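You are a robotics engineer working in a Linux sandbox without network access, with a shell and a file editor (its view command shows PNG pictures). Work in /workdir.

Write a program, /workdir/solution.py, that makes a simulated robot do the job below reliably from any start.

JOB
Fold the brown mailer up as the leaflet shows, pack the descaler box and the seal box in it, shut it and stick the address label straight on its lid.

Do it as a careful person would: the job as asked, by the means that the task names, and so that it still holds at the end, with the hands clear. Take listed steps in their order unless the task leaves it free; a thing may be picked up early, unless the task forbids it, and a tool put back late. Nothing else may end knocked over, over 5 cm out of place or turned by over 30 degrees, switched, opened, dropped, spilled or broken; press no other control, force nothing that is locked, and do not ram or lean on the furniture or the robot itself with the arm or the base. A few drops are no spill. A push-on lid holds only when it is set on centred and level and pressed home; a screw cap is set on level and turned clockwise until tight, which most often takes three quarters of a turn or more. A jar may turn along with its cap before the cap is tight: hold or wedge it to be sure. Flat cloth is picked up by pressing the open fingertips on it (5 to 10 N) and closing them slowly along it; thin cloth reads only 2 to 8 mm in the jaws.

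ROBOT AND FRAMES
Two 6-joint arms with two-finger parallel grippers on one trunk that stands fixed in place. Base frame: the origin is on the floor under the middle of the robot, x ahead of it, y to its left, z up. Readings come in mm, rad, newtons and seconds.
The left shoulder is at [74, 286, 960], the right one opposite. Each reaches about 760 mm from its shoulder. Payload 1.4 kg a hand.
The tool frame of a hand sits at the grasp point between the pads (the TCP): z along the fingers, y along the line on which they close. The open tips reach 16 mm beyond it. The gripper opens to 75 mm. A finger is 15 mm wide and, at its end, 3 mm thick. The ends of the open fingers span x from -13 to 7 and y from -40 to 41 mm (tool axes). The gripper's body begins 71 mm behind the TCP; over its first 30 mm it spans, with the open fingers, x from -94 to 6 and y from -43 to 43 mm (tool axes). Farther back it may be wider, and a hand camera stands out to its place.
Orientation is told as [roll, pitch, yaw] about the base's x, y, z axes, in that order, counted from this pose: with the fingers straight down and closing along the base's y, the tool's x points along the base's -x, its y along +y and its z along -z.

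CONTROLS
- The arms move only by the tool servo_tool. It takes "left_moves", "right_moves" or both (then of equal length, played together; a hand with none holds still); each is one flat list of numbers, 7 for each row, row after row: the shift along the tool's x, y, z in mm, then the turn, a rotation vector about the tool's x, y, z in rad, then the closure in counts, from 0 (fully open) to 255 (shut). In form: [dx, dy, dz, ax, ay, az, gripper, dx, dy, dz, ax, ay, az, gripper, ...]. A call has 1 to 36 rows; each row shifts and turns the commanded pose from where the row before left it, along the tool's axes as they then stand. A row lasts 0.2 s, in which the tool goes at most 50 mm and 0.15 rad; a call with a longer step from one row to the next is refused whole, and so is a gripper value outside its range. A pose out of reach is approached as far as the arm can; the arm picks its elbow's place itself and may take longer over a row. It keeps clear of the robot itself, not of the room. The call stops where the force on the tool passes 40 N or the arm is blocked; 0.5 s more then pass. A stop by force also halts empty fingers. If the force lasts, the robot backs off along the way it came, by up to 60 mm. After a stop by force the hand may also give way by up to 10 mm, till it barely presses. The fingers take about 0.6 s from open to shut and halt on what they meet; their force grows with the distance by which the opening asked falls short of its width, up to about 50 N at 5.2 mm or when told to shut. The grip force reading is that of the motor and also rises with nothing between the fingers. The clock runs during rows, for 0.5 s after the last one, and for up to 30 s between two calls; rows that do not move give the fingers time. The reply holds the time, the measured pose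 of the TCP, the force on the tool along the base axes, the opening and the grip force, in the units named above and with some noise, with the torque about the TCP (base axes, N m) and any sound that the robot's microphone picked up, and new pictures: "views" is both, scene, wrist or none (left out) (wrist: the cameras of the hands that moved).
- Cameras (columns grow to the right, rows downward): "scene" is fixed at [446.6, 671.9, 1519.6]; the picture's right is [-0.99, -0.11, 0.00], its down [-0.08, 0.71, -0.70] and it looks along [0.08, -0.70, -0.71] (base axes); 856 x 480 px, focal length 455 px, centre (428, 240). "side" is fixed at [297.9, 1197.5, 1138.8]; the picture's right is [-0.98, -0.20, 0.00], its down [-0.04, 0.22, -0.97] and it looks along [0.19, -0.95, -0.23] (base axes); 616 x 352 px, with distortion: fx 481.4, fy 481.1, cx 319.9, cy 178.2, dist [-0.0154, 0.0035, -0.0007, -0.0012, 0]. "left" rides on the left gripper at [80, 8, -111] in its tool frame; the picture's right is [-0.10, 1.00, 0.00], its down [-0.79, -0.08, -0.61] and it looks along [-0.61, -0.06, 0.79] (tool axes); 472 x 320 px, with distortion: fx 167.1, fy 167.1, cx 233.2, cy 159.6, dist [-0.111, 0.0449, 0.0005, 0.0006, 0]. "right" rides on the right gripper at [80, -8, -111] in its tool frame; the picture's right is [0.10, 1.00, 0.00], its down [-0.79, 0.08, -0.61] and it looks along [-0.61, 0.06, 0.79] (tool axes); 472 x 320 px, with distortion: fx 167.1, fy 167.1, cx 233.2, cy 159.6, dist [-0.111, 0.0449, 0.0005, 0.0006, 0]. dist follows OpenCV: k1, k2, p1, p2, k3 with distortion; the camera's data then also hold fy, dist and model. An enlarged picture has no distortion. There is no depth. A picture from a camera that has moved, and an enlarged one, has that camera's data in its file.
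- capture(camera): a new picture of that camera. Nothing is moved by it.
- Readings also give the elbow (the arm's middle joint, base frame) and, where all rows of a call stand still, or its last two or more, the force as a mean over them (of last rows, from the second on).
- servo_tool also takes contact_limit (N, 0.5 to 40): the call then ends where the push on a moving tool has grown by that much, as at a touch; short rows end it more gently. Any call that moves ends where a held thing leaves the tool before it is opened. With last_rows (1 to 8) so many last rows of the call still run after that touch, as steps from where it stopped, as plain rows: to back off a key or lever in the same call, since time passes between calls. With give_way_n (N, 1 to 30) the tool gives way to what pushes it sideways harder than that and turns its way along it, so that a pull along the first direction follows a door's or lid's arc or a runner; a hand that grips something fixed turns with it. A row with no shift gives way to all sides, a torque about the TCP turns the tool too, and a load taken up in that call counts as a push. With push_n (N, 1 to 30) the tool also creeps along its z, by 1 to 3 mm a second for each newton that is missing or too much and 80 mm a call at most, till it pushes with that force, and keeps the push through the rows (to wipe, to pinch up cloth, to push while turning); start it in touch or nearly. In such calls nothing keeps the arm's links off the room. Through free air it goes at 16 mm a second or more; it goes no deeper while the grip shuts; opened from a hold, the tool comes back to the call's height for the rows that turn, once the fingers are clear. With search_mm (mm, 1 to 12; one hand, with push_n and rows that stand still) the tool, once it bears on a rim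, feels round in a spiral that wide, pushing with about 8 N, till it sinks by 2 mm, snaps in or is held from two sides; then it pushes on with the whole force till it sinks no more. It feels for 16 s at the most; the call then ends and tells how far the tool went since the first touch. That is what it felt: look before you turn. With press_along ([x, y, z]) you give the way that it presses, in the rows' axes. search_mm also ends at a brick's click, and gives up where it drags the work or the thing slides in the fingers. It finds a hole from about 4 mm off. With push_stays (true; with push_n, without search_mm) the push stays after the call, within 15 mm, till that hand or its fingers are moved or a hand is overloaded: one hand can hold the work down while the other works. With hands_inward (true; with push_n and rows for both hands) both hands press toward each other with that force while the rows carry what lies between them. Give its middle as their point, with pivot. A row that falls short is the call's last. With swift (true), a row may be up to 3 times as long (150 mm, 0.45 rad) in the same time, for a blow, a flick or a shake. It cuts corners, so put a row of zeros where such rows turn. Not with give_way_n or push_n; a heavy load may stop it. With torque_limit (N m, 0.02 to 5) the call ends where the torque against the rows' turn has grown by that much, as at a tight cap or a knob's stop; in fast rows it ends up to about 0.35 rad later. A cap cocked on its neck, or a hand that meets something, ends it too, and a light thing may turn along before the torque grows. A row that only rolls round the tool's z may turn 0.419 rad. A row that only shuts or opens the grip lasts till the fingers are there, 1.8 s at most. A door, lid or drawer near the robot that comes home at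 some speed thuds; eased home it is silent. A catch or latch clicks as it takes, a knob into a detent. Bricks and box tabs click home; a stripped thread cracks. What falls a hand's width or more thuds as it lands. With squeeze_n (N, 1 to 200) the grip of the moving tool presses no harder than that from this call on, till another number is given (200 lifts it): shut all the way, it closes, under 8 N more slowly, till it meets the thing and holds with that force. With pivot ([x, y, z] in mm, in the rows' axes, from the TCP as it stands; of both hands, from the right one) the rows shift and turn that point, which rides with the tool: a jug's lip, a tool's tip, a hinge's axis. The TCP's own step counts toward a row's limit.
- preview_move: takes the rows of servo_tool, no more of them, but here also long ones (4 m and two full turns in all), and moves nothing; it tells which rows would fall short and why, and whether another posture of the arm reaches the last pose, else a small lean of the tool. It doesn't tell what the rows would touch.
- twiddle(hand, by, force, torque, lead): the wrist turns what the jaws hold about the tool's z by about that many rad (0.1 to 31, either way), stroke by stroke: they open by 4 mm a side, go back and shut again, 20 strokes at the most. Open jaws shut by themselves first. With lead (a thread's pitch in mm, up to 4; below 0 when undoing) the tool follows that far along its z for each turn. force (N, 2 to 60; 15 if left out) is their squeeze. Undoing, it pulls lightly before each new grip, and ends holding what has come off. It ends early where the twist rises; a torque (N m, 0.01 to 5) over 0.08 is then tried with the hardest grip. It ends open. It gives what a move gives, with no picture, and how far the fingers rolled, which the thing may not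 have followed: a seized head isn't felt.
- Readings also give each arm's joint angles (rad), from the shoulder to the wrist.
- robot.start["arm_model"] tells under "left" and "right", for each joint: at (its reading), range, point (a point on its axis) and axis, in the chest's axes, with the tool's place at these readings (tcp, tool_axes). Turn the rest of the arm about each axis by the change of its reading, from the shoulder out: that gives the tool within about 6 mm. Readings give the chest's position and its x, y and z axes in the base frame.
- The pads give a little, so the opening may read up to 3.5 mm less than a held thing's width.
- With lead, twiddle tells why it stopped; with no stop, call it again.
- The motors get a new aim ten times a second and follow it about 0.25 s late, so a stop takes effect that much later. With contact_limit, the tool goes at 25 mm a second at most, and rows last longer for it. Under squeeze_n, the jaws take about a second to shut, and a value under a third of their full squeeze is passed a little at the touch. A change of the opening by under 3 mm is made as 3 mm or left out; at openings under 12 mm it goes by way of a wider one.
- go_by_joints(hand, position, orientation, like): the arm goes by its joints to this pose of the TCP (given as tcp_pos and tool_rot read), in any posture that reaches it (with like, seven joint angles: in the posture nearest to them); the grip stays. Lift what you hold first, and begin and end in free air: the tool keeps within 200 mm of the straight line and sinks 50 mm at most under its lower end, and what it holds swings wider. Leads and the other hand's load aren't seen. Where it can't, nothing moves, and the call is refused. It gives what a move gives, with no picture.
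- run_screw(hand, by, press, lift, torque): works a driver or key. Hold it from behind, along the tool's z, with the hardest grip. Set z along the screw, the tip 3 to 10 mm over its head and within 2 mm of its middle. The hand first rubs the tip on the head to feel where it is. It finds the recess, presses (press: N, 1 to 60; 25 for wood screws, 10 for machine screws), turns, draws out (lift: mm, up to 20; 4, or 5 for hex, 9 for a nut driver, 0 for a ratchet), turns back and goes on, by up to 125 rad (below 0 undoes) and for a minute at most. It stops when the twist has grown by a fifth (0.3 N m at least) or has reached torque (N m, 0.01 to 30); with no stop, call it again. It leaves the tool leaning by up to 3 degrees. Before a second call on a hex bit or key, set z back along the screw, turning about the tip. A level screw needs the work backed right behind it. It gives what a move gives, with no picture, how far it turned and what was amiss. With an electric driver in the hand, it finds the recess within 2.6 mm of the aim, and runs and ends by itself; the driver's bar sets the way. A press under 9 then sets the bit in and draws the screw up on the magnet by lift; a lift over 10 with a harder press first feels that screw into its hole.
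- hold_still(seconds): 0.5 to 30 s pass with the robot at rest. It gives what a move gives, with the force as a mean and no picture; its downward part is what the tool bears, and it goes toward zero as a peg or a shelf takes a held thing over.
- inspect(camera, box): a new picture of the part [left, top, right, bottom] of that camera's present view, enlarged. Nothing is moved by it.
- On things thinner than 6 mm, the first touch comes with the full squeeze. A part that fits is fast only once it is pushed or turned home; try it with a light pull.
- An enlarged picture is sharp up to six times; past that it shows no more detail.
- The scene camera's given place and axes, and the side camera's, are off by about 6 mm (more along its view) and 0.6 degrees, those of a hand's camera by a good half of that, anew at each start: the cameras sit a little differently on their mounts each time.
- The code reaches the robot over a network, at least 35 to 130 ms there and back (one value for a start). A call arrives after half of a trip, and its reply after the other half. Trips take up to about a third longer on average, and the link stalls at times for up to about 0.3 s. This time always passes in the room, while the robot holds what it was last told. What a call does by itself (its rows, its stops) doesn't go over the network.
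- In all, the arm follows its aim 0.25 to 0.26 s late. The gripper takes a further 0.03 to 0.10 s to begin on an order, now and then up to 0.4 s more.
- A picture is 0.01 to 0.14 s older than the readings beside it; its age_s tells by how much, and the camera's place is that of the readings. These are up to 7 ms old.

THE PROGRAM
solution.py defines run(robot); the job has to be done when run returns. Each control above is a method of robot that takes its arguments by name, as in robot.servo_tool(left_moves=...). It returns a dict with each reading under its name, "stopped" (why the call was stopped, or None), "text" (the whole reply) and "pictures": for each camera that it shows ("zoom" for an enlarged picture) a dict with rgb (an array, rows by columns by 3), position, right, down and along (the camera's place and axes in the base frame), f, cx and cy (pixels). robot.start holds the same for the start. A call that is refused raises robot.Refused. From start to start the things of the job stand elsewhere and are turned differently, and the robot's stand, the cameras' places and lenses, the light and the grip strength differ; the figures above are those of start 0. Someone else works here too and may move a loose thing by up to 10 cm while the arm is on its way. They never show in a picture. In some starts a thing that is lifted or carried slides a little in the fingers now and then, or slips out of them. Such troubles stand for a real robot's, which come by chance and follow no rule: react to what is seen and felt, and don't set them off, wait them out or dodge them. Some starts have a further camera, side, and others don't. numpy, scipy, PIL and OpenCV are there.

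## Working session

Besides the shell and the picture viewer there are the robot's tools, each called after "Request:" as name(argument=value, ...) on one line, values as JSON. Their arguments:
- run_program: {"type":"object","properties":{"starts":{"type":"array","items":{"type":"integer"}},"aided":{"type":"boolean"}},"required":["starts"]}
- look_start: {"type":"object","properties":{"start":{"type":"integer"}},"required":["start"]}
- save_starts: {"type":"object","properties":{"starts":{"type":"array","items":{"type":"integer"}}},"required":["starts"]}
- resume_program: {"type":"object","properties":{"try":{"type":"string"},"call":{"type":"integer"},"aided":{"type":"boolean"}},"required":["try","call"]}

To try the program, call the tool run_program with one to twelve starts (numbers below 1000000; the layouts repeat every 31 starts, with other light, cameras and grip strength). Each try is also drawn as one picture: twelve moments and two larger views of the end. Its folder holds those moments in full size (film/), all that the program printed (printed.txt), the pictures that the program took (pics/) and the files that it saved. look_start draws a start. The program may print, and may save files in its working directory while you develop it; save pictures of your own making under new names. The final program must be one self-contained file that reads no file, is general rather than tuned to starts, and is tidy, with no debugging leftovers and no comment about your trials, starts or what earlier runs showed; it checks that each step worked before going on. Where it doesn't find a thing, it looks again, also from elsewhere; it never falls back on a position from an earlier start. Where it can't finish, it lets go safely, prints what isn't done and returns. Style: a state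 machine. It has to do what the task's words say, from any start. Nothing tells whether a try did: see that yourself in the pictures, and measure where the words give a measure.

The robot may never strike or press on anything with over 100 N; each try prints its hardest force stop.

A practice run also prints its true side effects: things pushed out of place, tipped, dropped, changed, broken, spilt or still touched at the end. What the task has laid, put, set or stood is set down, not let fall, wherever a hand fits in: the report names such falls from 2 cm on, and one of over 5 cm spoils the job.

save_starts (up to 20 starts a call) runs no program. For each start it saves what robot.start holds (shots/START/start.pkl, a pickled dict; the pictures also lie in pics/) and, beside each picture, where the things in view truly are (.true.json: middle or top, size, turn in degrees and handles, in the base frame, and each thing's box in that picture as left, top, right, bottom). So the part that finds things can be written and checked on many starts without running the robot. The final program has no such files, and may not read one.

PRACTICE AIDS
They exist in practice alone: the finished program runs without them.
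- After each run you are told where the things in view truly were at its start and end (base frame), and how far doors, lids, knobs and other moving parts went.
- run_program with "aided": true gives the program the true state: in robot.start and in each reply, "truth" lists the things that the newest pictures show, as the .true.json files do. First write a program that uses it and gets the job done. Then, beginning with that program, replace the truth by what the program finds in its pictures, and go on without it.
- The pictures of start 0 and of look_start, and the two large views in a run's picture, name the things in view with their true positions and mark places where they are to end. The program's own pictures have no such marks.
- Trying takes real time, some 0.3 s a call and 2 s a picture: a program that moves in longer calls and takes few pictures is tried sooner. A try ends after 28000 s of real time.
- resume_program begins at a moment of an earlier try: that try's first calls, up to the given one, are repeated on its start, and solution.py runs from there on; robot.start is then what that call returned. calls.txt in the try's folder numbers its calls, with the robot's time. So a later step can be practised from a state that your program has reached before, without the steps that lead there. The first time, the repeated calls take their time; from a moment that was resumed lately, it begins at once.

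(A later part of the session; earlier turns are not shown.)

```bash
cd /workdir; cat src/packing.py
```

```text
from folding import *

# ---------------------------------------------------------------- the cartons and the label
# The label's own axes: y from the end that juts out of its feeder to the other end.

DESCALER = Block("descaler box", (90, 50, 20), Camera.blue)
SEALS = Block("seal box", (75, 46, 18), Camera.yellow)
LABEL = Block("address label", (60, 90, 0), Camera.white)
BOARD_TOP, FEEDER_TOP = TABLE + 12, TABLE + 87
TABLE_IS_SURE = 340.0  # nearer to the robot than this, the table may end
FEEDER_OUTLINE = ((56, -19), (56, 93), (-56, 93), (-56, -19))
SEARCH_SPOTS = ((480, -220), (580, -330), (600, -130), (350, -330), (350, -130), (430, 40))
PACKING_PLACES = {DESCALER.name: -31, SEALS.name: 33}
PACKING_LEAN, PACKING_SQUEEZE, NUDGE, LEAST_ROOM = 38, 12, 28.0, -7.0
TIP_CORNER = vec(7, 0, 16)
SHUT_FINGERS = np.array([(x, y * (3 + back / 4), 16 - back) for back in range(0, 30, 2) for x in (7, -7 - 0.8 * back) for y in (-1, 1)])


class Packing(Folding):
    def __init__(self, robot):
        super().__init__(robot)
        self.seen, self.taken_at, self.packed, self.in_hand, self.label_plan = {}, {}, set(), None, None

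    def over_floor(self, point):
        return (abs(self.mailer.place.local(point)[:2]) < (HALF_WIDTH, HALF_DEPTH)).all()

    def top_of(self, thing, point):
        """How high the label lies, or the top of a carton that stands at a point: in the mailer, on the board or on the table."""
        if thing.name == LABEL.name:
            return FEEDER_TOP
        on_board = self.fixtures[1].gaps(np.array([[*point[:2], TABLE, 0]]))[0] < 5
        return thing.size[2] + (TABLE + CARD if self.over_floor(point) else BOARD_TOP if on_board else TABLE)

    def measure(self, thing, stand):
        """Measures a thing near where it is thought to be, if need be from a second side; gives it and the camera, or None."""
        camera = None
        for _ in range(2):
            view = self.lookout("right", thing.place.origin, 250, camera and camera.position)
            camera, (x, y, height) = view.camera, thing.place.origin
            score, found = thing.search(view, vec(x, y) + vec(-1, 1)[:, None] * 110, height, stand)
            ray = found.place.origin - camera.position
            x, y, height = camera.position + ray * (self.top_of(thing, found.place.origin) - camera.position[2]) / ray[2]
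            found, share = fit_thing([view], thing.at(Frame(x, y, found.place.yaw, height)), {}, 10)
            self.note(f"   close {score:.2f} {share:.2f}", found, view)
            if score > 0.55 and score + share > 1.2:
                return found, camera

    def find(self, thing, stand=None):
        """Looks for a carton or the label where it was last seen, and then from one place after another."""
        found = thing.name in self.seen and self.measure(self.seen[thing.name], stand)
        for spot in SEARCH_SPOTS:
            if found:
                break
            height = FEEDER_TOP if stand else BOARD_TOP + thing.size[2]
            view = self.lookout("right", vec(*spot, height), 370)
            score, guess = thing.search(view, spot + vec(-1, 1)[:, None] * (280, 230), height, stand)
            self.note(f"{thing.name} from {spot}: {score:.2f} {guess.place.origin.round()} {guess.place.yaw:.0f}")
            found = score > 0.45 and self.measure(guess, stand)
        if not found:
            raise Trouble(f"the {thing.name} was not found")
        self.seen[thing.name] = found[0]
        return found

    def find_label(self):
        """Finds the label, tells its ends apart by the barcode, and notes where the feeder and the board under it stand."""
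        label, camera = self.find(LABEL, FEEDER_OUTLINE)
        barcode = np.mgrid[-18:19:2, -33:-18:2, :1].reshape(3, -1).T
        place = min((label.place, label.place.moved(0, 0, 180)),
                    key=lambda place: sample(camera.image.min(2), camera.project(place(barcode))).mean())
        self.seen[LABEL.name] = label.at(place)
        self.fixtures = [Block("feeder", (120, 118, 75), place=place.within(0, 38)),
                         Block("board", (160, 340, 12), place=place.within(0, -68, BOARD_TOP - FEEDER_TOP))]

    def as_block(self):
        return Block("mailer", (200, 126, WALL + CARD), place=self.mailer.place.within(0, 0, WALL + CARD))

    def grasping(self, carton, way, gap, rise=0.0):
        """The goal with the fingers astride a carton; the way tells toward which end they lean and how far,
        how far they roll, and how far short of its middle they take it."""
        end, lean, roll, short = way
        place = carton.place.within(0, 0, -carton.size[2], end)
        return Goal(place(2 - short, 0, 2 + rise), place.axes @ about(X, roll) @ leaning(lean, 0, -X), gap, TIP_CORNER)

    def best_grasp(self, carton, blocks):
        """The room that the best way of taking a carton leaves, and that way."""
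        def merit(way):
            room = min(self.room("right", [self.grasping(carton, way, carton.size[1] + 20, rise)], blocks, slack=slack)
                       for rise, slack in ((0, 4), (25, 7), (55, 12), (110, 17)))
            return min(room, 12) - abs(way[1] - PACKING_LEAN) / 4 - abs(way[2]) / 5 - way[3] / 5, way

        return max(merit((end, lean, roll, short)) for end in (0, 180) for roll in (0, -6, 6, -11, 11)
                   for lean, short in ((32, 0), (38, 0), (44, 0), (27, 18), (32, 15), (38, 12)))

    def nudging(self, carton, spot, way, blocks):
        """The goals by which the shut fingertips push a carton a little by a spot of its side, or None where they have no room."""
        spot, way, best = carton.place(spot + (5 - carton.size[2]) * Z), carton.place.axes @ way, (0, None)
        for lean in (0, 15, 30, 42, 52):
            for axes in (about(Z, bearing) @ leaning(lean, 0, vec(*polar(facing), 0))
                         for bearing in range(0, 360 if lean else 90, 20) for facing in (0, 90, 180, 270)):
                fingers = SHUT_FINGERS @ axes.T
                lowest = fingers[:, 2].min()
                lead = (fingers[fingers[:, 2] < lowest + carton.size[2] - 5] @ way).max()
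                start = Goal(spot - (lead + 9) * way - lowest * Z, axes, at=np.zeros(3))
                end = start.shifted((9 + NUDGE) * way)
                path = [start.shifted(60 * unit(Z - axes[:, 2])), start.shifted(26 * Z), start, end, end.shifted(26 * Z - 8 * way)]
                best = max(best, (min(10, self.room("right", path[::-1], blocks)), path), key=lambda pair: pair[0])
                if best[0] == 10:
                    return path
        return best[1]

    def nudges(self, carton, blocks):
        """The pushes that leave a carton clear of other things, away from the table's edge and on the same level:
        where it then lies, the spot that is pushed, and which way."""
        for way, aside in ((way, aside) for way in (X, -X, Y, -Y) for aside in (0, -0.65, 0.65)):
            spot = (aside * np.cross(Z, way) - way) * carton.size / 2
            lever = np.cross(Z, spot)
            spin = NUDGE * (lever @ way) / (carton.size[:2] @ carton.size[:2] / 4 + lever @ lever)
            there = carton.at(carton.place.within(*(NUDGE * way - spin * lever), np.degrees(spin)))
            rims = np.c_[np.vstack(there.lines(6)[4:8]) + 4 * Z, np.zeros(24)]
            if (min(block.gaps(rims).min() for block in blocks) > 2
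                    and there.place.origin[0] > min(TABLE_IS_SURE, carton.place.origin[0] - 10)
                    and all(self.top_of(carton, there.place(22 * axis)) == there.place.origin[2] for axis in (X, -X, Y, -Y))):
                yield there, spot, way

    def plan_nudge(self, carton, blocks, room):
        """The first of the fewest pushes that bring a carton to where it can be taken with room to spare, or at least with more."""
        places, best = [(carton, None)], (max(room + 3, LEAST_ROOM), None)
        for _ in range(5):
            choices = sorted(((self.best_grasp(there, blocks)[0], here, first, there, spot, way)
                              for here, first in places for there, spot, way in self.nudges(here, blocks)), key=lambda choice: -choice[0])
            places = []
            for room, here, first, there, spot, way in choices:
                new = all(np.linalg.norm(there.place(40 * X) - other.place(40 * X)) > 8 for other, _ in places)
                path = len(places) < 6 and new and self.nudging(here, spot, way, blocks)
                if path:
                    places.append((there, first or path))
                    best = max(best, (room, first or path), key=lambda pair: pair[0])
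                if best[0] > 2:
                    return best[1]
        return best[1]

    def nudge(self, path):
        hands, (above, over, start, end, clear) = self.hands, path
        self.swing("right", above)
        hands.move(right=over)
        hands.settle("right", within=2)
        hands.move(speed=60, right=start)
        hands.settle("right", within=2, tries=2)
        hands.move(speed=40, right=end.but(force=unit(end.point - start.point)))
        hands.settle("right", within=3, tries=2)
        self.show("nudged", "right")
        hands.move(speed=80, right=[clear, clear.shifted(above.point - over.point)])

    def pick(self, carton, way, play=20):
        """Takes a carton and lifts it, unless a last look shows that it has been moved."""
        hands, gap = self.hands, carton.size[1] + play
        self.swing("right", self.grasping(carton, way, gap, 110))
        hands.move(right=self.grasping(carton, way, gap, 45))
        hands.settle("right", within=2)
        view = self.eyes.hand_view("right")
        seen, share = fit_thing([view], carton, {}, 4)
        self.note(f"   before {share:.2f}", seen, view)
        if share < 0.4 or np.linalg.norm(seen.place.origin - carton.place.origin) > 12:
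            return hands.move(right=self.grasping(carton, way, gap, 110))
        goal = self.grasping(seen, way, gap)
        hands.move(speed=100, right=goal.shifted(22 * Z))
        hands.settle("right", within=1.5)
        hands.move(speed=60, right=goal)
        hands.settle("right", within=1.5, tries=2)
        self.show("astride", "right")
        self.close_on("right", goal, carton.size[1] - 6, PACKING_SQUEEZE)
        self.show("closed", "right")
        grip = Goal(*hands["right"].pose(), 0, np.zeros(3))
        ends = seen.place(np.outer((-1, 0, 1), X) * (seen.size[0] / 2 - 18) - 4 * Z)
        hands["right"].load = np.c_[(ends - grip.position) @ grip.axes, np.full(3, 24)]
        self.taken_at["right"], self.in_hand = goal, (carton, way)
        hands.move(speed=100, right=goal.shifted(110 * Z, gap=0))

    def put(self):
        """Lowers the carton that is in hand into the mailer, brings it up against the back wall and sets it down."""
        hands, (carton, (_, lean, _, short)) = self.hands, self.in_hand

        def setting_down():
            spot = PACKING_PLACES[carton.name], HALF_DEPTH + 2 - carton.size[0] / 2
            there = carton.at(self.mailer.place.within(*spot, CARD + carton.size[2], 90))
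            return there, self.grasping(there, (0, lean, 0, short), 0), self.mailer.place.axes[:, 1]

        there, goal, back = setting_down()
        self.swing("right", goal.shifted(110 * Z - 75 * back))
        self.look({"lid": 5})
        there, goal, back = setting_down()
        hands.move(speed=100, right=[goal.shifted(85 * Z - 40 * back), goal.shifted(74 * Z - 19 * back)])
        hands.settle("right", within=1.5)
        self.show("over", "right")
        hands.move(speed=60, right=goal.shifted(28 * Z - 15 * back))
        hands.settle("right", within=1.5, tries=2)
        hands.move(speed=40, right=[goal.shifted(14 * Z - 12 * back), goal.shifted(12 * Z + 2 * back)])
        hands.settle("right", within=2, tries=2)
        self.show("back", "right")
        hands.move(speed=40, dwell=1, right=goal.but(force=-3 * Z))
        self.show("down", "right")
        if hands["right"].point(TIP_CORNER)[2] - goal.point[2] > 10:
            raise Trouble(f"the {carton.name} did not come down on the mailer's floor")
        hands["right"].unload()
        self.seen[carton.name], goal = there, goal.but(gap=carton.size[1] + 7)
        hands.move(dwell=2, right=goal)
        hands.move(speed=100, right=[goal.shifted(30 * Z - 5 * back), goal.shifted(75 * Z - 40 * back), goal.shifted(110 * Z - 85 * back)])

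    def tidy(self, carton):
        """Notes a carton in the mailer as packed if it leaves room for the flap and the wings, and else takes it up again."""
        corners = self.mailer.place.local(carton.place(np.c_[carton.outline, np.zeros(4)]))
        askew = wrap(carton.place.yaw - self.mailer.place.yaw - 90)
        self.note(f"in box u {abs(corners[:, 0]).max():.0f} v {corners[:, 1].min():.0f} askew {askew:.0f}")
        if corners[:, 1].min() > 9 - HALF_DEPTH and abs(corners[:, 0]).max() < WING_HINGE - 6:
            self.packed.add(carton.name)
        elif abs(wrap(askew, 180)) < 25:
            self.pick(carton, (180 * (abs(askew) > 90), 32, 0, -4), 9)
        else:
            raise Trouble(f"the {carton.name} lies askew in the mailer")
        return True

    def fetch(self, carton):
        """Checks a carton that is seen in the mailer; any other it takes, or pushes to where it can be taken.
        Tells whether any of that could be done."""
        carton, _ = self.find(carton)
        if self.over_floor(carton.place.origin):
            self.look({"lid": 5})
            return self.tidy(carton)
        blocks = self.fixtures + [self.as_block()] + [other for other in self.seen.values() if other is not carton]
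        room, way = self.best_grasp(carton, blocks)
        self.note(f"grasp {room:.0f} {way}")
        path = room < 0 and self.plan_nudge(carton, blocks, room)
        if path:
            self.nudge(path)
        elif room > LEAST_ROOM:
            self.pick(carton, way)
        return bool(path) or room > LEAST_ROOM

    def put_back(self):
        """What a hand still carries is set down where it was taken."""
        for side, goal in self.taken_at.items():
            if self.hands[side].loaded:
                self.swing(side, goal.shifted(110 * Z, gap=0))
                self.hands.move(speed=60, dwell=1, **{side: goal.but(gap=0)})
                self.hands[side].unload()
                self.let_go(side, goal.gap)
                self.park(side)

    def holding_label(self, place, way, gap=0.0, along=-28.0, rise=0.0):
        """The goal with the label's free end between the pads. The way tells how far that end is bent up and twisted,
        how far askew the fingers point, and where their flat side faces."""
        bend, twist, askew, flat = way
        forward, aside = polar(askew)
        axes = rotation(np.radians([-bend, np.sign(askew) * twist, 0])) @ tool_axes(vec(aside, forward, 0), flat * vec(-forward, aside, 0))
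        return Goal(place(-8 * aside, along, rise), place.axes @ axes, gap, TIP + 7 * np.sign(flat * askew) * X)

    def peeling(self, place, way):
        """The goals by which the open fingers come to the label, and those by which they then peel it off."""
        grip = self.holding_label(place, way, 30 + way[1] / 2)
        back = -30 * grip.axes[:, 2]
        return ([grip.shifted(1.3 * back + 80 * Z), grip.shifted(1.3 * back), grip],
                [self.holding_label(place, way, 0, along, rise) for along, rise in ((-26, 12), (-20, 28), (-8, 50), (2, 80), (2, 110))])

    def laying(self, place, way):
        """The goals by which the label's far end is laid on the lid, and those by which the fingers then leave it."""
        rise = 0.45 * way[0] + 0.2 * way[1]
        goals = [self.holding_label(place, way, 0, along, rise + more)
                 for along, more in ((-8, 80), (-8, 55), (-8, 36), (-15, 12), (-19, 0))]
        opened = goals[-1].shifted(4 * Z, gap=12 + way[1] / 4)
        away = -45 * opened.axes[:, 2]
        return goals, [opened, opened.shifted(away), opened.shifted(away + 50 * Z)]

    def label_spot(self, turn):
        return self.mailer.place.within(12, 1, WALL + CARD / 2, turn)

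    def plan_label(self, label):
        """Which hand takes the label in which way, and in which way and turn it lays it."""
        def taking(side, way):
            room = self.room(side, sum(self.peeling(label.place, way), []), self.fixtures)
            return min(12, room) - abs(way[0] - 20) / 8 - way[1] / 6, way

        def laying(side, way, turn):
            room = self.room(side, sum(self.laying(self.label_spot(turn), way), []), [self.as_block(), *self.fixtures])
            return min(12, room) - abs(way[0] - 30) / 8 - way[1] / 6, way, turn

        plans = []
        for side, askew, flat in product(SIGN, range(-90, 91, 10), (-1, 1)):
            if flat * askew < -30:
                continue
            twists = (0, 12, 24, 36) if abs(askew) > 30 else (0,)
            taken = max(taking(side, (bend, twist, askew, flat)) for bend, twist in product((5, 20, 35, 50), twists))
            if taken[0] > -20:
                laid = max(laying(side, (bend, twist, askew, flat), turn) for bend, twist, turn in product((22, 30, 40, 50), twists, (0, 180)))
                plans.append((min(taken[0], laid[0]) + (taken[0] + laid[0]) / 10 - abs(askew) / 60, side, taken[1], *laid[1:]))
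        if not plans or max(plans)[0] < -12:
            raise Trouble("no hand can both take the label and lay it on the lid")
        self.note(f"plan {max(plans)}")
        return max(plans)[1:]

    def label_is_on_feeder(self):
        """Whether the scene camera still shows white in the label's place on the dark feeder."""
        place = self.seen[LABEL.name].place
        view = self.eyes.scene_view(place.origin, 90)
        pixels = view.camera.project(place(np.mgrid[-20:21:4, -5:36:4, :1].reshape(3, -1).T))
        pixels = pixels[view.camera.shows(pixels) & (sample(view.hidden, pixels) == 0)]
        white = np.percentile(self.eyes.scene.image.min(2), 99.5)
        self.note(f"feeder {len(pixels)} {sample(view.camera.image.min(2), pixels).sum() / max(1, len(pixels)):.0f} of {white:.0f}")
        return len(pixels) > 20 and sample(view.camera.image.min(2), pixels).mean() > 0.65 * white

    def peel(self):
        """Pinches the label's free end, lifts it off its feeder and brings it over the lid."""
        hands, label = self.hands, self.seen[LABEL.name]
        side, way, *laid = self.plan_label(label)
        self.label_plan = side, *laid
        coming, leaving = self.peeling(label.place, way)
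        self.swing(side, coming[0])
        hands.move(speed=100, **{side: coming[1]})
        hands.settle(side, within=1.5)
        hands.move(speed=50, **{side: coming[2]})
        hands.settle(side, within=1.2)
        self.show("astride", side)
        self.snap(centre=label.place.origin, half=70)
        self.close_on(side, coming[2], -np.inf, 30)
        self.snap(centre=label.place.origin, half=70)
        hands.move(speed=50, **{side: leaving})
        self.snap(centre=label.place.origin + 100 * Z, half=70)
        straight = self.holding_label(label.place, (0, 0, *way[2:]))
        hands[side].load = np.c_[(label.place(np.outer((-15, 5, 20), Y)) - straight.position) @ straight.axes, np.full(3, 32)]
        self.taken_at[side] = coming[2]
        self.swing(side, self.laying(self.label_spot(laid[1]), laid[0])[0][0])

    def hanging_askew(self, side, spot, way):
        """By how many degrees the label that hangs over a spot would come to lie askew, as the other hand's camera sees it."""
        flat, hovering = self.holding_label(spot, (0, 0, *way[2:])), self.laying(spot, way)[0][1]
        place, turn = spot.moved(0, 0, 0), hovering.axes @ flat.axes.T
        place.origin, place.axes = hovering.position + turn @ (spot.origin - flat.position), turn @ spot.axes
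        view = self.lookout(OTHER[side], place.origin, 210, facing=place.axes[:, 2] + Z)
        label, share = fit_thing([view], Sheet(LABEL.name, LABEL.size, place=place), {"rise": 8, "bend": 20, "twist": 16}, 10)
        turn = spot.axes.T @ label.place.axes
        askew = np.degrees(np.arctan2(turn[1, 0] - turn[0, 1], turn[0, 0] + turn[1, 1]))
        self.note(f"   hangs {share:.2f} askew {askew:.1f}", label, view)
        return askew if share > 0.6 else 0.0

    def straighten(self, side, spot, way):
        """Holds the label over a spot and turns it till it hangs straight; gives the goals by which it is then laid."""
        aimed = spot
        for _ in range(3):
            self.hands.move(speed=80, **{side: self.laying(aimed, way)[0][1]})
            self.hands.settle(side, within=1.5)
            askew = self.hanging_askew(side, spot, way)
            self.park(OTHER[side])
            if abs(askew) < 2:
                break
            places = [aimed.within(0, -19, 0, -share * askew).within(0, 19) for share in (1, 0.6, 0.3)]
            aimed = next((place for place in places if all(map(self.hands[side].reaches, sum(self.laying(place, way), [])))), aimed)
        return self.laying(aimed, way)

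    def stick(self):
        """The label's far end is laid on the lid and pinned by the other hand; the fingers then slide off its glue."""
        side, way, turn = self.label_plan
        self.look({"lid": 3})
        hands, other, spot = self.hands, OTHER[side], self.label_spot(turn)
        self.swing(side, self.laying(spot, way)[0][0])
        coming, leaving = self.straighten(side, spot, way)
        self.snap(centre=spot.origin, half=80)
        hands.track(side, coming[2:], speed=30)
        self.show("laid", side)
        self.snap(centre=spot.origin, half=80)
        hands[side].unload()
        things = np.vstack([hands[side].spheres(hands[side].joints_for(goal), goal.gap) for goal in leaving[:2]])

        def merit(lean, axes):
            goal = touching(spot(0, 33, 0), axes, -Z)
            return min(25, self.room(other, [goal, goal.shifted(90 * unit(Z - axes[:, 2]))], self.fixtures, things)) - lean / 10, axes

        _, axes = max((merit(lean, about(Z, bearing) @ leaning(lean, 0, vec(*polar(facing), 0)))
                       for lean, bearing, facing in product((0, 15, 30, 45), range(0, 360, 30), (0, 90, 180, 270))), key=lambda pair: pair[0])
        self.pin(other, spot(0, 33, 0), axes, force=6)
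        self.show("pinned", side, other)
        self.snap(centre=spot.origin, half=80)
        hands.move(dwell=3, **{side: leaving[0]})
        hands.move(speed=30, **{side: leaving[1]})
        self.snap(centre=spot.origin, half=80)
        self.lift_off(other)
        self.park(other)
        hands.move(**{side: leaving[2]})
        self.park(side)

    def label_on_lid(self):
        """Where the label lies on the lid, or None."""
        spot, camera = self.label_spot(self.label_plan[2]), None
        for _ in range(2):
            view = self.lookout("left", spot.origin, 230, camera and camera.position)
            score, label = LABEL.search(view, spot.origin[:2] + vec(-1, 1)[:, None] * 60, spot.origin[2])
            (label, share), camera = fit_thing([view], label, {}, 6), view.camera
            self.note(f"   on lid {score:.2f} {share:.2f} askew {wrap(label.place.yaw - spot.yaw, 180):.1f}", label, view)
            if score > 0.5 and share > 0.4:
                return Frame(*label.place.origin[:2], spot.yaw + wrap(label.place.yaw - spot.yaw, 180), spot.origin[2])

    def dab(self, place):
        """Presses the label on with both fingertips, from its pinned end to the other and from its middle outward."""
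        hands, axes = self.hands, place.axes @ leaning(0, 0, Y * np.sign(-place.axes[0, 1]))
        self.swing("left", Goal(place(0, 38, 70), axes, 8))
        for gap in (8, 30, 50):
            dabs = [Goal(place(0, along, 0), axes, gap) for along in np.linspace(38, -38, 7)]
            hands.move(left=dabs[0].shifted(14 * Z))
            hands.settle("left", within=1.5)
            for goal in dabs:
                pressed, clear = goal.but(force=-8 * Z), goal.shifted(12 * Z)
                hands.move(speed=60, left=[clear, goal.shifted(3 * Z), pressed, pressed, pressed, goal, clear, clear])
            self.show(f"dabbed {gap}", "left")
        self.lift_off("left", 70 * Z)
```

```bash
cd /workdir; python3 mock.py 7 > /tmp/mock.txt 2>&1; tail -5 /tmp/mock.txt | cut -c1-200; wc -l /tmp/mock.txt; cat mock.py | tail -30
```

```text
MOCK shutting pin 171 {'right feeder': -6}
MOCK shutting pin 173 {'right feeder': -9}
MOCK shutting bear_down 179 {'right feeder': -9}
MOCK shutting lift_off 198 {'right feeder': -7}
mock done []
27 /tmp/mock.txt
    def init2(s,r): init(s,r);JOB.append(s)
    Dev.__init__=init2;n=int(sys.argv[1]) if len(sys.argv)>1 else 0
    def fb(s):
        s.park('left','right');x,y,a=json.load(open('/workdir/truepose.json'))[n];s.mailer=s.mailer or Mailer(Frame(x,y,np.degrees(a)))
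    def find(s,thing,stand=None):
        label,_,cs=layout(n);x=s.seen.get(thing.name) or {b.name:b for b in[label]+cs}[thing.name]
        s.lookout('right',x.place.origin,250);s.seen[thing.name]=x
        return x,None
    def find_label(s):
        find(s,LABEL);s.fixtures=layout(n)[1]
    Dev.find=find;Dev.find_label=find_label;Eyes.hand_view=Eyes.scene_view=lambda *a:None
    Dev.label_is_on_feeder=lambda s:False
    def lol(s): p=s.label_spot(s.label_plan[2]);s.lookout('left',p.origin,230);return p
    Dev.label_on_lid=lol
    import packing;packing.fit_thing=lambda views,thing,*a:(thing,1)
    close=Dev.close_on
    Dev.close_on=lambda s,side,goal,least=1.2,squeeze=40:close(s,side,goal,-9,squeeze)
    Dev.find_blank=fb
    def cal(s):
        for h in SIGN:
            G=s.calibration_goals(h,11)
            for g in G: s.swing(h,g)
            s.park(h)
        s.calibrated=True
    Dev.calibrate=cal;Dev.crush=lambda *a,**k:None
    os.makedirs('/tmp/mock',exist_ok=True);os.chdir('/tmp/mock')
    if not os.environ.get('V'): sys.stdout=open('out.txt','w')
    try: runpy.run_path('/workdir/solution.py')['run'](Mock(n))
    finally:
        sys.stdout.flush();print('mock done',[l for l in open('out.txt') if 'TROUBLE' in l],file=sys.stderr)
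```

Request:
run_program(starts=[103,105,106,107,108,109,110,111,112,113,114,115], aided=true)

```text
start 103: the program ran to its end; ended at 1531 s after 905 calls; force stops 0; side effects: none; picture: runs/120_start103/film.png
truly, at the start (base frame, mm): brown mailer middle [416.0, 331.0, 741.0], turned -117.0 degrees; descaler box middle [459.0, -102.0, 762.0], turned -83.0 degrees; brown mailer inside top [420.0, 329.0, 743.0], turned -117.0 degrees; seal box middle [544.0, -91.0, 761.0], turned -83.0 degrees; address label middle [641.0, -78.0, 827.0], turned -83.0 degrees; brown mailer right inner wall middle [327.0, 153.0, 741.0], turned to 0.0 degrees (shut 90.0, open 0.0); brown mailer right wall top middle [342.0, 184.0, 741.0], turned to 0.0 degrees (shut 90.0, open 0.0); brown mailer right outer wall middle [358.0, 215.0, 741.0], turned to 0.0 degrees (shut 90.0, open 0.0); brown mailer right front ear middle [280.0, 263.0, 741.0], turned to -0.0 degrees (shut 90.0, open 0.0); brown mailer right back ear middle [443.0, 181.0, 741.0], turned to 0.0 degrees (shut 90.0, open 0.0); brown mailer front wall middle [334.0, 373.0, 741.0], turned to 0.0 degrees (shut 90.0, open 0.0); brown mailer back wall middle [500.0, 289.0, 741.0], turned to -0.0 degrees (shut 90.0, open 0.0); brown mailer right lid wing middle [532.0, 149.0, 741.0], turned to 0.0 degrees (shut 90.0, open 0.0); brown mailer lid middle [581.0, 248.0, 741.0], turned to 0.0 degrees (shut 90.0, open 0.0); brown mailer left front ear middle [390.0, 482.0, 741.0], turned to -0.0 degrees (shut 90.0, open 0.0); brown mailer left outer wall middle [475.0, 447.0, 741.0], turned to 0.0 degrees (shut 90.0, open 0.0)
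truly, at the end (base frame, mm): brown mailer middle [346.0, 202.0, 741.0], turned -84.0 degrees; descaler box middle [356.0, 233.0, 753.0], turned -174.0 degrees; brown mailer inside top [350.0, 202.0, 743.0], turned -84.0 degrees; seal box middle [372.0, 171.0, 752.0], turned -174.0 degrees; address label middle [355.0, 186.0, 804.0], turned -85.0 degrees
truly, parts that move: brown mailer right inner wall turns from 90 (shut) to 0 (open) degrees: 0 at the start, 0 to 111.8 on the way, 101.3 at the end; brown mailer right wall top turns from 90 (shut) to 0 (open) degrees: 0 at the start, 0 to 80.5 on the way, 77.9 at the end; brown mailer right outer wall turns from 90 (shut) to 0 (open) degrees: 0 at the start, 0 to 90.4 on the way, 89.7 at the end; brown mailer right front ear turns from 90 (shut) to 0 (open) degrees: -0 at the start, -3 to 148.1 on the way, 89.6 at the end; brown mailer right back ear turns from 90 (shut) to 0 (open) degrees: 0 at the start, -78.8 to 146.7 on the way, 89.6 at the end; brown mailer front wall turns from 90 (shut) to 0 (open) degrees: 0 at the start, 0 to 136.4 on the way, 89.4 at the end; brown mailer back wall turns from 90 (shut) to 0 (open) degrees: -0 at the start, -0 to 162.7 on the way, 91 at the end; brown mailer right lid wing turns from 90 (shut) to 0 (open) degrees: 0 at the start, 0 to 171.9 on the way, 90.3 at the end
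reached
checking

start 105: the program ran to its end; ended at 1542 s after 960 calls; force stops 1, the hardest at 40 N; side effects: none; picture: runs/120_start105/film.png
truly, at the start (base frame, mm): brown mailer middle [445.0, 217.0, 741.0], turned -63.0 degrees; descaler box middle [547.0, -205.0, 762.0], turned -62.0 degrees; brown mailer inside top [448.0, 218.0, 743.0], turned -63.0 degrees; seal box middle [621.0, -165.0, 761.0], turned -62.0 degrees; address label middle [708.0, -118.0, 827.0], turned -62.0 degrees; brown mailer front wall middle [362.0, 174.0, 741.0], turned to 0.0 degrees (shut 90.0, open 0.0); brown mailer right front ear middle [420.0, 66.0, 741.0], turned to -0.0 degrees (shut 90.0, open 0.0); brown mailer left front ear middle [307.0, 283.0, 741.0], turned to -0.0 degrees (shut 90.0, open 0.0); brown mailer right outer wall middle [505.0, 101.0, 741.0], turned to 0.0 degrees (shut 90.0, open 0.0); brown mailer right wall top middle [521.0, 70.0, 741.0], turned to 0.0 degrees (shut 90.0, open 0.0); brown mailer left outer wall middle [385.0, 332.0, 741.0], turned to 0.0 degrees (shut 90.0, open 0.0); brown mailer right inner wall middle [536.0, 40.0, 741.0], turned to 0.0 degrees (shut 90.0, open 0.0); brown mailer left wall top middle [369.0, 363.0, 741.0], turned to 0.0 degrees (shut 90.0, open 0.0); brown mailer back wall middle [527.0, 259.0, 741.0], turned to -0.0 degrees (shut 90.0, open 0.0); brown mailer right back ear middle [582.0, 150.0, 741.0], turned to 0.0 degrees (shut 90.0, open 0.0); brown mailer left inner wall middle [353.0, 393.0, 741.0], turned to 0.0 degrees (shut 90.0, open 0.0)
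truly, at the end (base frame, mm): brown mailer middle [382.0, 196.0, 741.0], turned -86.0 degrees; descaler box middle [388.0, 227.0, 753.0], turned 5.0 degrees; brown mailer inside top [386.0, 196.0, 743.0], turned -86.0 degrees; seal box middle [407.0, 164.0, 752.0], turned 4.0 degrees; address label middle [391.0, 185.0, 804.0], turned -86.0 degrees; brown mailer left front ear middle [341.0, 288.0, 772.0], turned to 89.5 degrees (shut 90.0, open 0.0)
truly, parts that move: brown mailer front wall turns from 90 (shut) to 0 (open) degrees: 0 at the start, 0 to 137 on the way, 89.2 at the end; brown mailer right front ear turns from 90 (shut) to 0 (open) degrees: -0 at the start, -4.4 to 151.4 on the way, 89.5 at the end; brown mailer left front ear turns from 90 (shut) to 0 (open) degrees: -0 at the start, -4.4 to 150 on the way, 89.5 at the end; brown mailer right outer wall turns from 90 (shut) to 0 (open) degrees: 0 at the start, 0 to 90.4 on the way, 89.6 at the end; brown mailer right wall top turns from 90 (shut) to 0 (open) degrees: 0 at the start, 0 to 99.6 on the way, 82 at the end; brown mailer left outer wall turns from 90 (shut) to 0 (open) degrees: 0 at the start, -0.6 to 90.4 on the way, 89.6 at the end; brown mailer right inner wall turns from 90 (shut) to 0 (open) degrees: 0 at the start, -4.4 to 110.5 on the way, 97.3 at the end; brown mailer left wall top turns from 90 (shut) to 0 (open) degrees: 0 at the start, -0.2 to 99.4 on the way, 86.8 at the end
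reached
checking
#169 raising_back: the blank slid away

start 106: the program ran to its end; ended at 1441 s after 879 calls; force stops 0; side effects: none; picture: runs/120_start106/film.png
truly, at the start (base frame, mm): brown mailer middle [362.0, 130.0, 741.0], turned -71.0 degrees; descaler box middle [375.0, -413.0, 762.0], turned -8.0 degrees; brown mailer inside top [365.0, 131.0, 743.0], turned -71.0 degrees; seal box middle [386.0, -329.0, 761.0], turned -8.0 degrees; address label middle [399.0, -232.0, 827.0], turned -8.0 degrees; brown mailer front wall middle [274.0, 99.0, 741.0], turned to 0.0 degrees (shut 90.0, open 0.0); brown mailer right front ear middle [315.0, -16.0, 741.0], turned to -0.0 degrees (shut 90.0, open 0.0); brown mailer right outer wall middle [404.0, 7.0, 741.0], turned to 0.0 degrees (shut 90.0, open 0.0); label feeder middle [404.0, -194.0, 789.0], turned -8.0 degrees; brown mailer left front ear middle [235.0, 215.0, 741.0], turned to -0.0 degrees (shut 90.0, open 0.0); brown mailer right wall top middle [416.0, -26.0, 741.0], turned to 0.0 degrees (shut 90.0, open 0.0); brown mailer right inner wall middle [427.0, -58.0, 741.0], turned to 0.0 degrees (shut 90.0, open 0.0); brown mailer left outer wall middle [319.0, 253.0, 741.0], turned to 0.0 degrees (shut 90.0, open 0.0); brown mailer back wall middle [449.0, 161.0, 741.0], turned to -0.0 degrees (shut 90.0, open 0.0); brown mailer right back ear middle [489.0, 45.0, 741.0], turned to 0.0 degrees (shut 90.0, open 0.0); service pack board middle [390.0, -299.0, 746.0], turned -8.0 degrees
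truly, at the end (base frame, mm): brown mailer middle [353.0, 198.0, 741.0], turned -85.0 degrees; descaler box middle [361.0, 230.0, 753.0], turned 6.0 degrees; brown mailer inside top [357.0, 198.0, 743.0], turned -85.0 degrees; seal box middle [373.0, 167.0, 752.0], turned 6.0 degrees; address label middle [352.0, 182.0, 804.0], turned 94.0 degrees; service pack board middle [391.0, -299.0, 746.0], turned -8.0 degrees; label feeder middle [405.0, -194.0, 789.0], turned -8.0 degrees
truly, parts that move: brown mailer front wall turns from 90 (shut) to 0 (open) degrees: 0 at the start, 0 to 137 on the way, 89.3 at the end; brown mailer right front ear turns from 90 (shut) to 0 (open) degrees: -0 at the start, -4.1 to 151.4 on the way, 89.5 at the end; brown mailer right outer wall turns from 90 (shut) to 0 (open) degrees: 0 at the start, 0 to 90.4 on the way, 89.6 at the end; brown mailer left front ear turns from 90 (shut) to 0 (open) degrees: -0 at the start, -4.1 to 149 on the way, 89.5 at the end; brown mailer right wall top turns from 90 (shut) to 0 (open) degrees: 0 at the start, 0 to 99.4 on the way, 88.1 at the end; brown mailer right inner wall turns from 90 (shut) to 0 (open) degrees: 0 at the start, 0 to 111 on the way, 91.2 at the end; brown mailer left outer wall turns from 90 (shut) to 0 (open) degrees: 0 at the start, 0 to 90.4 on the way, 89.6 at the end; brown mailer back wall turns from 90 (shut) to 0 (open) degrees: -0 at the start, -0 to 162.9 on the way, 91 at the end
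reached
checking

start 107: the program ran to its end; ended at 1403 s after 866 calls; force stops 0; side effects: none; picture: runs/120_start107/film.png
truly, at the start (base frame, mm): brown mailer middle [419.0, 181.0, 741.0], turned -73.0 degrees; descaler box middle [482.0, -337.0, 762.0], turned -52.0 degrees; brown mailer inside top [423.0, 182.0, 743.0], turned -73.0 degrees; seal box middle [549.0, -285.0, 761.0], turned -52.0 degrees; address label middle [626.0, -225.0, 827.0], turned -52.0 degrees; brown mailer front wall middle [330.0, 154.0, 741.0], turned to 0.0 degrees (shut 90.0, open 0.0); brown mailer right front ear middle [367.0, 37.0, 741.0], turned to -0.0 degrees (shut 90.0, open 0.0); brown mailer right outer wall middle [457.0, 56.0, 741.0], turned to 0.0 degrees (shut 90.0, open 0.0); brown mailer left front ear middle [296.0, 272.0, 741.0], turned to -0.0 degrees (shut 90.0, open 0.0); brown mailer right wall top middle [467.0, 23.0, 741.0], turned to 0.0 degrees (shut 90.0, open 0.0); brown mailer right inner wall middle [477.0, -10.0, 741.0], turned to 0.0 degrees (shut 90.0, open 0.0); brown mailer left outer wall middle [381.0, 305.0, 741.0], turned to 0.0 degrees (shut 90.0, open 0.0); brown mailer right back ear middle [542.0, 90.0, 741.0], turned to 0.0 degrees (shut 90.0, open 0.0); brown mailer back wall middle [508.0, 208.0, 741.0], turned to -0.0 degrees (shut 90.0, open 0.0); brown mailer left wall top middle [371.0, 339.0, 741.0], turned to 0.0 degrees (shut 90.0, open 0.0); brown mailer left inner wall middle [361.0, 372.0, 741.0], turned to 0.0 degrees (shut 90.0, open 0.0)
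truly, at the end (base frame, mm): brown mailer middle [358.0, 191.0, 741.0], turned -85.0 degrees; descaler box middle [368.0, 222.0, 753.0], turned 6.0 degrees; brown mailer inside top [362.0, 191.0, 743.0], turned -85.0 degrees; seal box middle [383.0, 160.0, 752.0], turned 5.0 degrees; address label middle [363.0, 177.0, 804.0], turned -85.0 degrees
truly, parts that move: brown mailer front wall turns from 90 (shut) to 0 (open) degrees: 0 at the start, 0 to 136 on the way, 89.3 at the end; brown mailer right front ear turns from 90 (shut) to 0 (open) degrees: -0 at the start, -2.6 to 148 on the way, 89.5 at the end; brown mailer right outer wall turns from 90 (shut) to 0 (open) degrees: 0 at the start, 0 to 90.4 on the way, 89.6 at the end; brown mailer left front ear turns from 90 (shut) to 0 (open) degrees: -0 at the start, -2.6 to 148.9 on the way, 89.5 at the end; brown mailer right wall top turns from 90 (shut) to 0 (open) degrees: 0 at the start, 0 to 99.4 on the way, 85.6 at the end; brown mailer right inner wall turns from 90 (shut) to 0 (open) degrees: 0 at the start, -2.6 to 107.7 on the way, 93.7 at the end; brown mailer left outer wall turns from 90 (shut) to 0 (open) degrees: 0 at the start, 0 to 90.4 on the way, 89.6 at the end; brown mailer right back ear turns from 90 (shut) to 0 (open) degrees: 0 at the start, -78.8 to 146.7 on the way, 89.6 at the end
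reached
checking

start 108: the program ran to its end; ended at 1472 s after 866 calls; force stops 0; side effects: none; picture: runs/120_start108/film.png
truly, at the start (base frame, mm): brown mailer middle [311.0, 161.0, 741.0], turned -73.0 degrees; descaler box middle [367.0, -230.0, 762.0], turned 162.0 degrees; brown mailer inside top [315.0, 163.0, 743.0], turned -73.0 degrees; seal box middle [341.0, -311.0, 761.0], turned 162.0 degrees; address label middle [311.0, -404.0, 827.0], turned 162.0 degrees; brown mailer right front ear middle [260.0, 17.0, 741.0], turned to -0.0 degrees (shut 90.0, open 0.0); brown mailer right outer wall middle [349.0, 37.0, 741.0], turned to 0.0 degrees (shut 90.0, open 0.0); brown mailer right wall top middle [360.0, 4.0, 741.0], turned to 0.0 degrees (shut 90.0, open 0.0); service pack board middle [332.0, -340.0, 746.0], turned 162.0 degrees; brown mailer front wall middle [222.0, 134.0, 741.0], turned to 0.0 degrees (shut 90.0, open 0.0); brown mailer right inner wall middle [370.0, -29.0, 741.0], turned to 0.0 degrees (shut 90.0, open 0.0); label feeder middle [300.0, -441.0, 789.0], turned 162.0 degrees; brown mailer right back ear middle [435.0, 72.0, 741.0], turned to 0.0 degrees (shut 90.0, open 0.0); brown mailer back wall middle [400.0, 189.0, 741.0], turned to -0.0 degrees (shut 90.0, open 0.0); brown mailer left front ear middle [187.0, 251.0, 741.0], turned to -0.0 degrees (shut 90.0, open 0.0); brown mailer left outer wall middle [272.0, 286.0, 741.0], turned to 0.0 degrees (shut 90.0, open 0.0)
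truly, at the end (base frame, mm): brown mailer middle [374.0, 199.0, 741.0], turned -85.0 degrees; descaler box middle [380.0, 228.0, 753.0], turned -174.0 degrees; brown mailer inside top [378.0, 200.0, 743.0], turned -85.0 degrees; seal box middle [389.0, 166.0, 752.0], turned -175.0 degrees; address label middle [382.0, 185.0, 804.0], turned -87.0 degrees; label feeder middle [300.0, -441.0, 789.0], turned 162.0 degrees; service pack board middle [333.0, -340.0, 746.0], turned 162.0 degrees; brown mailer left wall top middle [366.0, 294.0, 805.0], turned to 81.4 degrees (shut 90.0, open 0.0); brown mailer left front ear middle [332.0, 291.0, 772.0], turned to 89.5 degrees (shut 90.0, open 0.0); brown mailer left outer wall middle [366.0, 298.0, 773.0], turned to 89.6 degrees (shut 90.0, open 0.0); brown mailer left inner wall middle [367.0, 291.0, 775.0], turned to 97.9 degrees (shut 90.0, open 0.0); brown mailer left lid wing middle [367.0, 286.0, 779.0], turned to 91.4 degrees (shut 90.0, open 0.0); brown mailer left back ear middle [400.0, 297.0, 771.0], turned to 89.6 degrees (shut 90.0, open 0.0); brown mailer front wall middle [312.0, 195.0, 773.0], turned to 89.2 degrees (shut 90.0, open 0.0)
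truly, parts that move: brown mailer right front ear turns from 90 (shut) to 0 (open) degrees: -0 at the start, -3.9 to 150.6 on the way, 89.5 at the end; brown mailer right outer wall turns from 90 (shut) to 0 (open) degrees: 0 at the start, 0 to 90.4 on the way, 89.6 at the end; brown mailer right wall top turns from 90 (shut) to 0 (open) degrees: 0 at the start, 0 to 99.3 on the way, 83.2 at the end; brown mailer front wall turns from 90 (shut) to 0 (open) degrees: 0 at the start, 0 to 137 on the way, 89.2 at the end; brown mailer right inner wall turns from 90 (shut) to 0 (open) degrees: 0 at the start, 0 to 110.3 on the way, 96.1 at the end; brown mailer right back ear turns from 90 (shut) to 0 (open) degrees: 0 at the start, -78.8 to 147.8 on the way, 89.6 at the end; brown mailer back wall turns from 90 (shut) to 0 (open) degrees: -0 at the start, -0 to 162.9 on the way, 91.2 at the end; brown mailer left front ear turns from 90 (shut) to 0 (open) degrees: -0 at the start, -3.9 to 149.4 on the way, 89.5 at the end
reached
checking

start 109: the program ran to its end; ended at 1456 s after 882 calls; force stops 0; side effects: none; picture: runs/120_start109/film.png
truly, at the start (base frame, mm): brown mailer middle [317.0, 150.0, 741.0], turned -120.0 degrees; descaler box middle [503.0, -287.0, 762.0], turned 106.0 degrees; brown mailer inside top [320.0, 148.0, 743.0], turned -120.0 degrees; seal box middle [421.0, -310.0, 761.0], turned 106.0 degrees; address label middle [327.0, -337.0, 827.0], turned 106.0 degrees; brown mailer right outer wall middle [251.0, 38.0, 741.0], turned to 0.0 degrees (shut 90.0, open 0.0); brown mailer right wall top middle [233.0, 8.0, 741.0], turned to 0.0 degrees (shut 90.0, open 0.0); brown mailer right back ear middle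 [334.0, -2.0, 741.0], turned to 0.0 degrees (shut 90.0, open 0.0); brown mailer right inner wall middle [216.0, -22.0, 741.0], turned to 0.0 degrees (shut 90.0, open 0.0); brown mailer right front ear middle [176.0, 91.0, 741.0], turned to -0.0 degrees (shut 90.0, open 0.0); label feeder middle [290.0, -348.0, 789.0], turned 106.0 degrees; brown mailer back wall middle [397.0, 103.0, 741.0], turned to -0.0 degrees (shut 90.0, open 0.0); brown mailer front wall middle [236.0, 197.0, 741.0], turned to 0.0 degrees (shut 90.0, open 0.0); brown mailer right lid wing middle [421.0, -39.0, 741.0], turned to 0.0 degrees (shut 90.0, open 0.0); brown mailer lid middle [476.0, 57.0, 741.0], turned to 0.0 degrees (shut 90.0, open 0.0); brown mailer left outer wall middle [382.0, 262.0, 741.0], turned to 0.0 degrees (shut 90.0, open 0.0)
truly, at the end (base frame, mm): brown mailer middle [369.0, 191.0, 741.0], turned -85.0 degrees; descaler box middle [378.0, 223.0, 753.0], turned -173.0 degrees; brown mailer inside top [373.0, 191.0, 743.0], turned -85.0 degrees; seal box middle [394.0, 161.0, 752.0], turned -175.0 degrees; address label middle [370.0, 182.0, 804.0], turned 94.0 degrees; label feeder middle [290.0, -348.0, 789.0], turned 106.0 degrees; service pack board middle [392.0, -319.0, 746.0], turned 106.0 degrees
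truly, parts that move: brown mailer right outer wall turns from 90 (shut) to 0 (open) degrees: 0 at the start, 0 to 90.4 on the way, 89.6 at the end; brown mailer right wall top turns from 90 (shut) to 0 (open) degrees: 0 at the start, 0 to 99.2 on the way, 83.7 at the end; brown mailer right back ear turns from 90 (shut) to 0 (open) degrees: 0 at the start, -76.1 to 151.3 on the way, 89.6 at the end; brown mailer right inner wall turns from 90 (shut) to 0 (open) degrees: 0 at the start, 0 to 110.2 on the way, 95.6 at the end; brown mailer right front ear turns from 90 (shut) to 0 (open) degrees: -0 at the start, -4.5 to 153.3 on the way, 89.5 at the end; brown mailer back wall turns from 90 (shut) to 0 (open) degrees: -0 at the start, -0 to 162.2 on the way, 91.1 at the end; brown mailer front wall turns from 90 (shut) to 0 (open) degrees: 0 at the start, 0 to 137.5 on the way, 89.3 at the end; brown mailer right lid wing turns from 90 (shut) to 0 (open) degrees: 0 at the start, -1.2 to 171.6 on the way, 90 at the end
reached
checking

start 110: the program ran to its end; ended at 1485 s after 943 calls; force stops 0; side effects: none; picture: runs/120_start110/film.png
truly, at the start (base frame, mm): brown mailer middle [316.0, 205.0, 741.0], turned -138.0 degrees; descaler box middle [379.0, -149.0, 762.0], turned -100.0 degrees; brown mailer inside top [319.0, 202.0, 743.0], turned -138.0 degrees; seal box middle [463.0, -163.0, 761.0], turned -100.0 degrees; address label middle [559.0, -180.0, 827.0], turned -100.0 degrees; brown mailer back wall middle [379.0, 136.0, 741.0], turned to -0.0 degrees (shut 90.0, open 0.0); brown mailer right outer wall middle [220.0, 118.0, 741.0], turned to 0.0 degrees (shut 90.0, open 0.0); brown mailer right back ear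 middle [287.0, 55.0, 741.0], turned to 0.0 degrees (shut 90.0, open 0.0); brown mailer right wall top middle [194.0, 95.0, 741.0], turned to 0.0 degrees (shut 90.0, open 0.0); brown mailer front wall middle [254.0, 274.0, 741.0], turned to 0.0 degrees (shut 90.0, open 0.0); brown mailer right front ear middle [164.0, 191.0, 741.0], turned to -0.0 degrees (shut 90.0, open 0.0); brown mailer right inner wall middle [168.0, 72.0, 741.0], turned to 0.0 degrees (shut 90.0, open 0.0); brown mailer lid middle [440.0, 68.0, 741.0], turned to 0.0 degrees (shut 90.0, open 0.0); brown mailer right lid wing middle [359.0, -7.0, 741.0], turned to 0.0 degrees (shut 90.0, open 0.0); brown mailer left outer wall middle [413.0, 292.0, 741.0], turned to 0.0 degrees (shut 90.0, open 0.0); brown mailer left back ear middle [468.0, 219.0, 741.0], turned to 0.0 degrees (shut 90.0, open 0.0)
truly, at the end (base frame, mm): brown mailer middle [359.0, 196.0, 741.0], turned -86.0 degrees; descaler box middle [371.0, 227.0, 753.0], turned -175.0 degrees; brown mailer inside top [363.0, 196.0, 743.0], turned -86.0 degrees; seal box middle [382.0, 165.0, 752.0], turned -176.0 degrees; address label middle [364.0, 183.0, 804.0], turned -86.0 degrees; brown mailer left wall top middle [353.0, 291.0, 805.0], turned to 84.4 degrees (shut 90.0, open 0.0); brown mailer left front ear middle [319.0, 289.0, 772.0], turned to 89.5 degrees (shut 90.0, open 0.0); brown mailer left outer wall middle [353.0, 294.0, 773.0], turned to 89.6 degrees (shut 90.0, open 0.0); brown mailer left inner wall middle [353.0, 287.0, 774.0], turned to 94.9 degrees (shut 90.0, open 0.0); brown mailer left lid wing middle [354.0, 283.0, 779.0], turned to 90.4 degrees (shut 90.0, open 0.0); brown mailer left back ear middle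 [386.0, 293.0, 771.0], turned to 89.6 degrees (shut 90.0, open 0.0)
truly, parts that move: brown mailer back wall turns from 90 (shut) to 0 (open) degrees: -0 at the start, -0 to 163.1 on the way, 91.1 at the end; brown mailer right outer wall turns from 90 (shut) to 0 (open) degrees: 0 at the start, 0 to 90.4 on the way, 89.6 at the end; brown mailer right back ear turns from 90 (shut) to 0 (open) degrees: 0 at the start, -78.8 to 147.1 on the way, 89.6 at the end; brown mailer right wall top turns from 90 (shut) to 0 (open) degrees: 0 at the start, 0 to 99.3 on the way, 82.8 at the end; brown mailer front wall turns from 90 (shut) to 0 (open) degrees: 0 at the start, 0 to 136.3 on the way, 89.3 at the end; brown mailer right front ear turns from 90 (shut) to 0 (open) degrees: -0 at the start, -3 to 149.6 on the way, 89.5 at the end; brown mailer right inner wall turns from 90 (shut) to 0 (open) degrees: 0 at the start, 0 to 110 on the way, 96.5 at the end; brown mailer lid turns from 90 (shut) to 0 (open) degrees: 0 at the start, -41.7 to 91.1 on the way, 91.1 at the end
reached
checking

start 111: the program ran to its end; ended at 1498 s after 893 calls; force stops 0; side effects: none; picture: runs/120_start111/film.png
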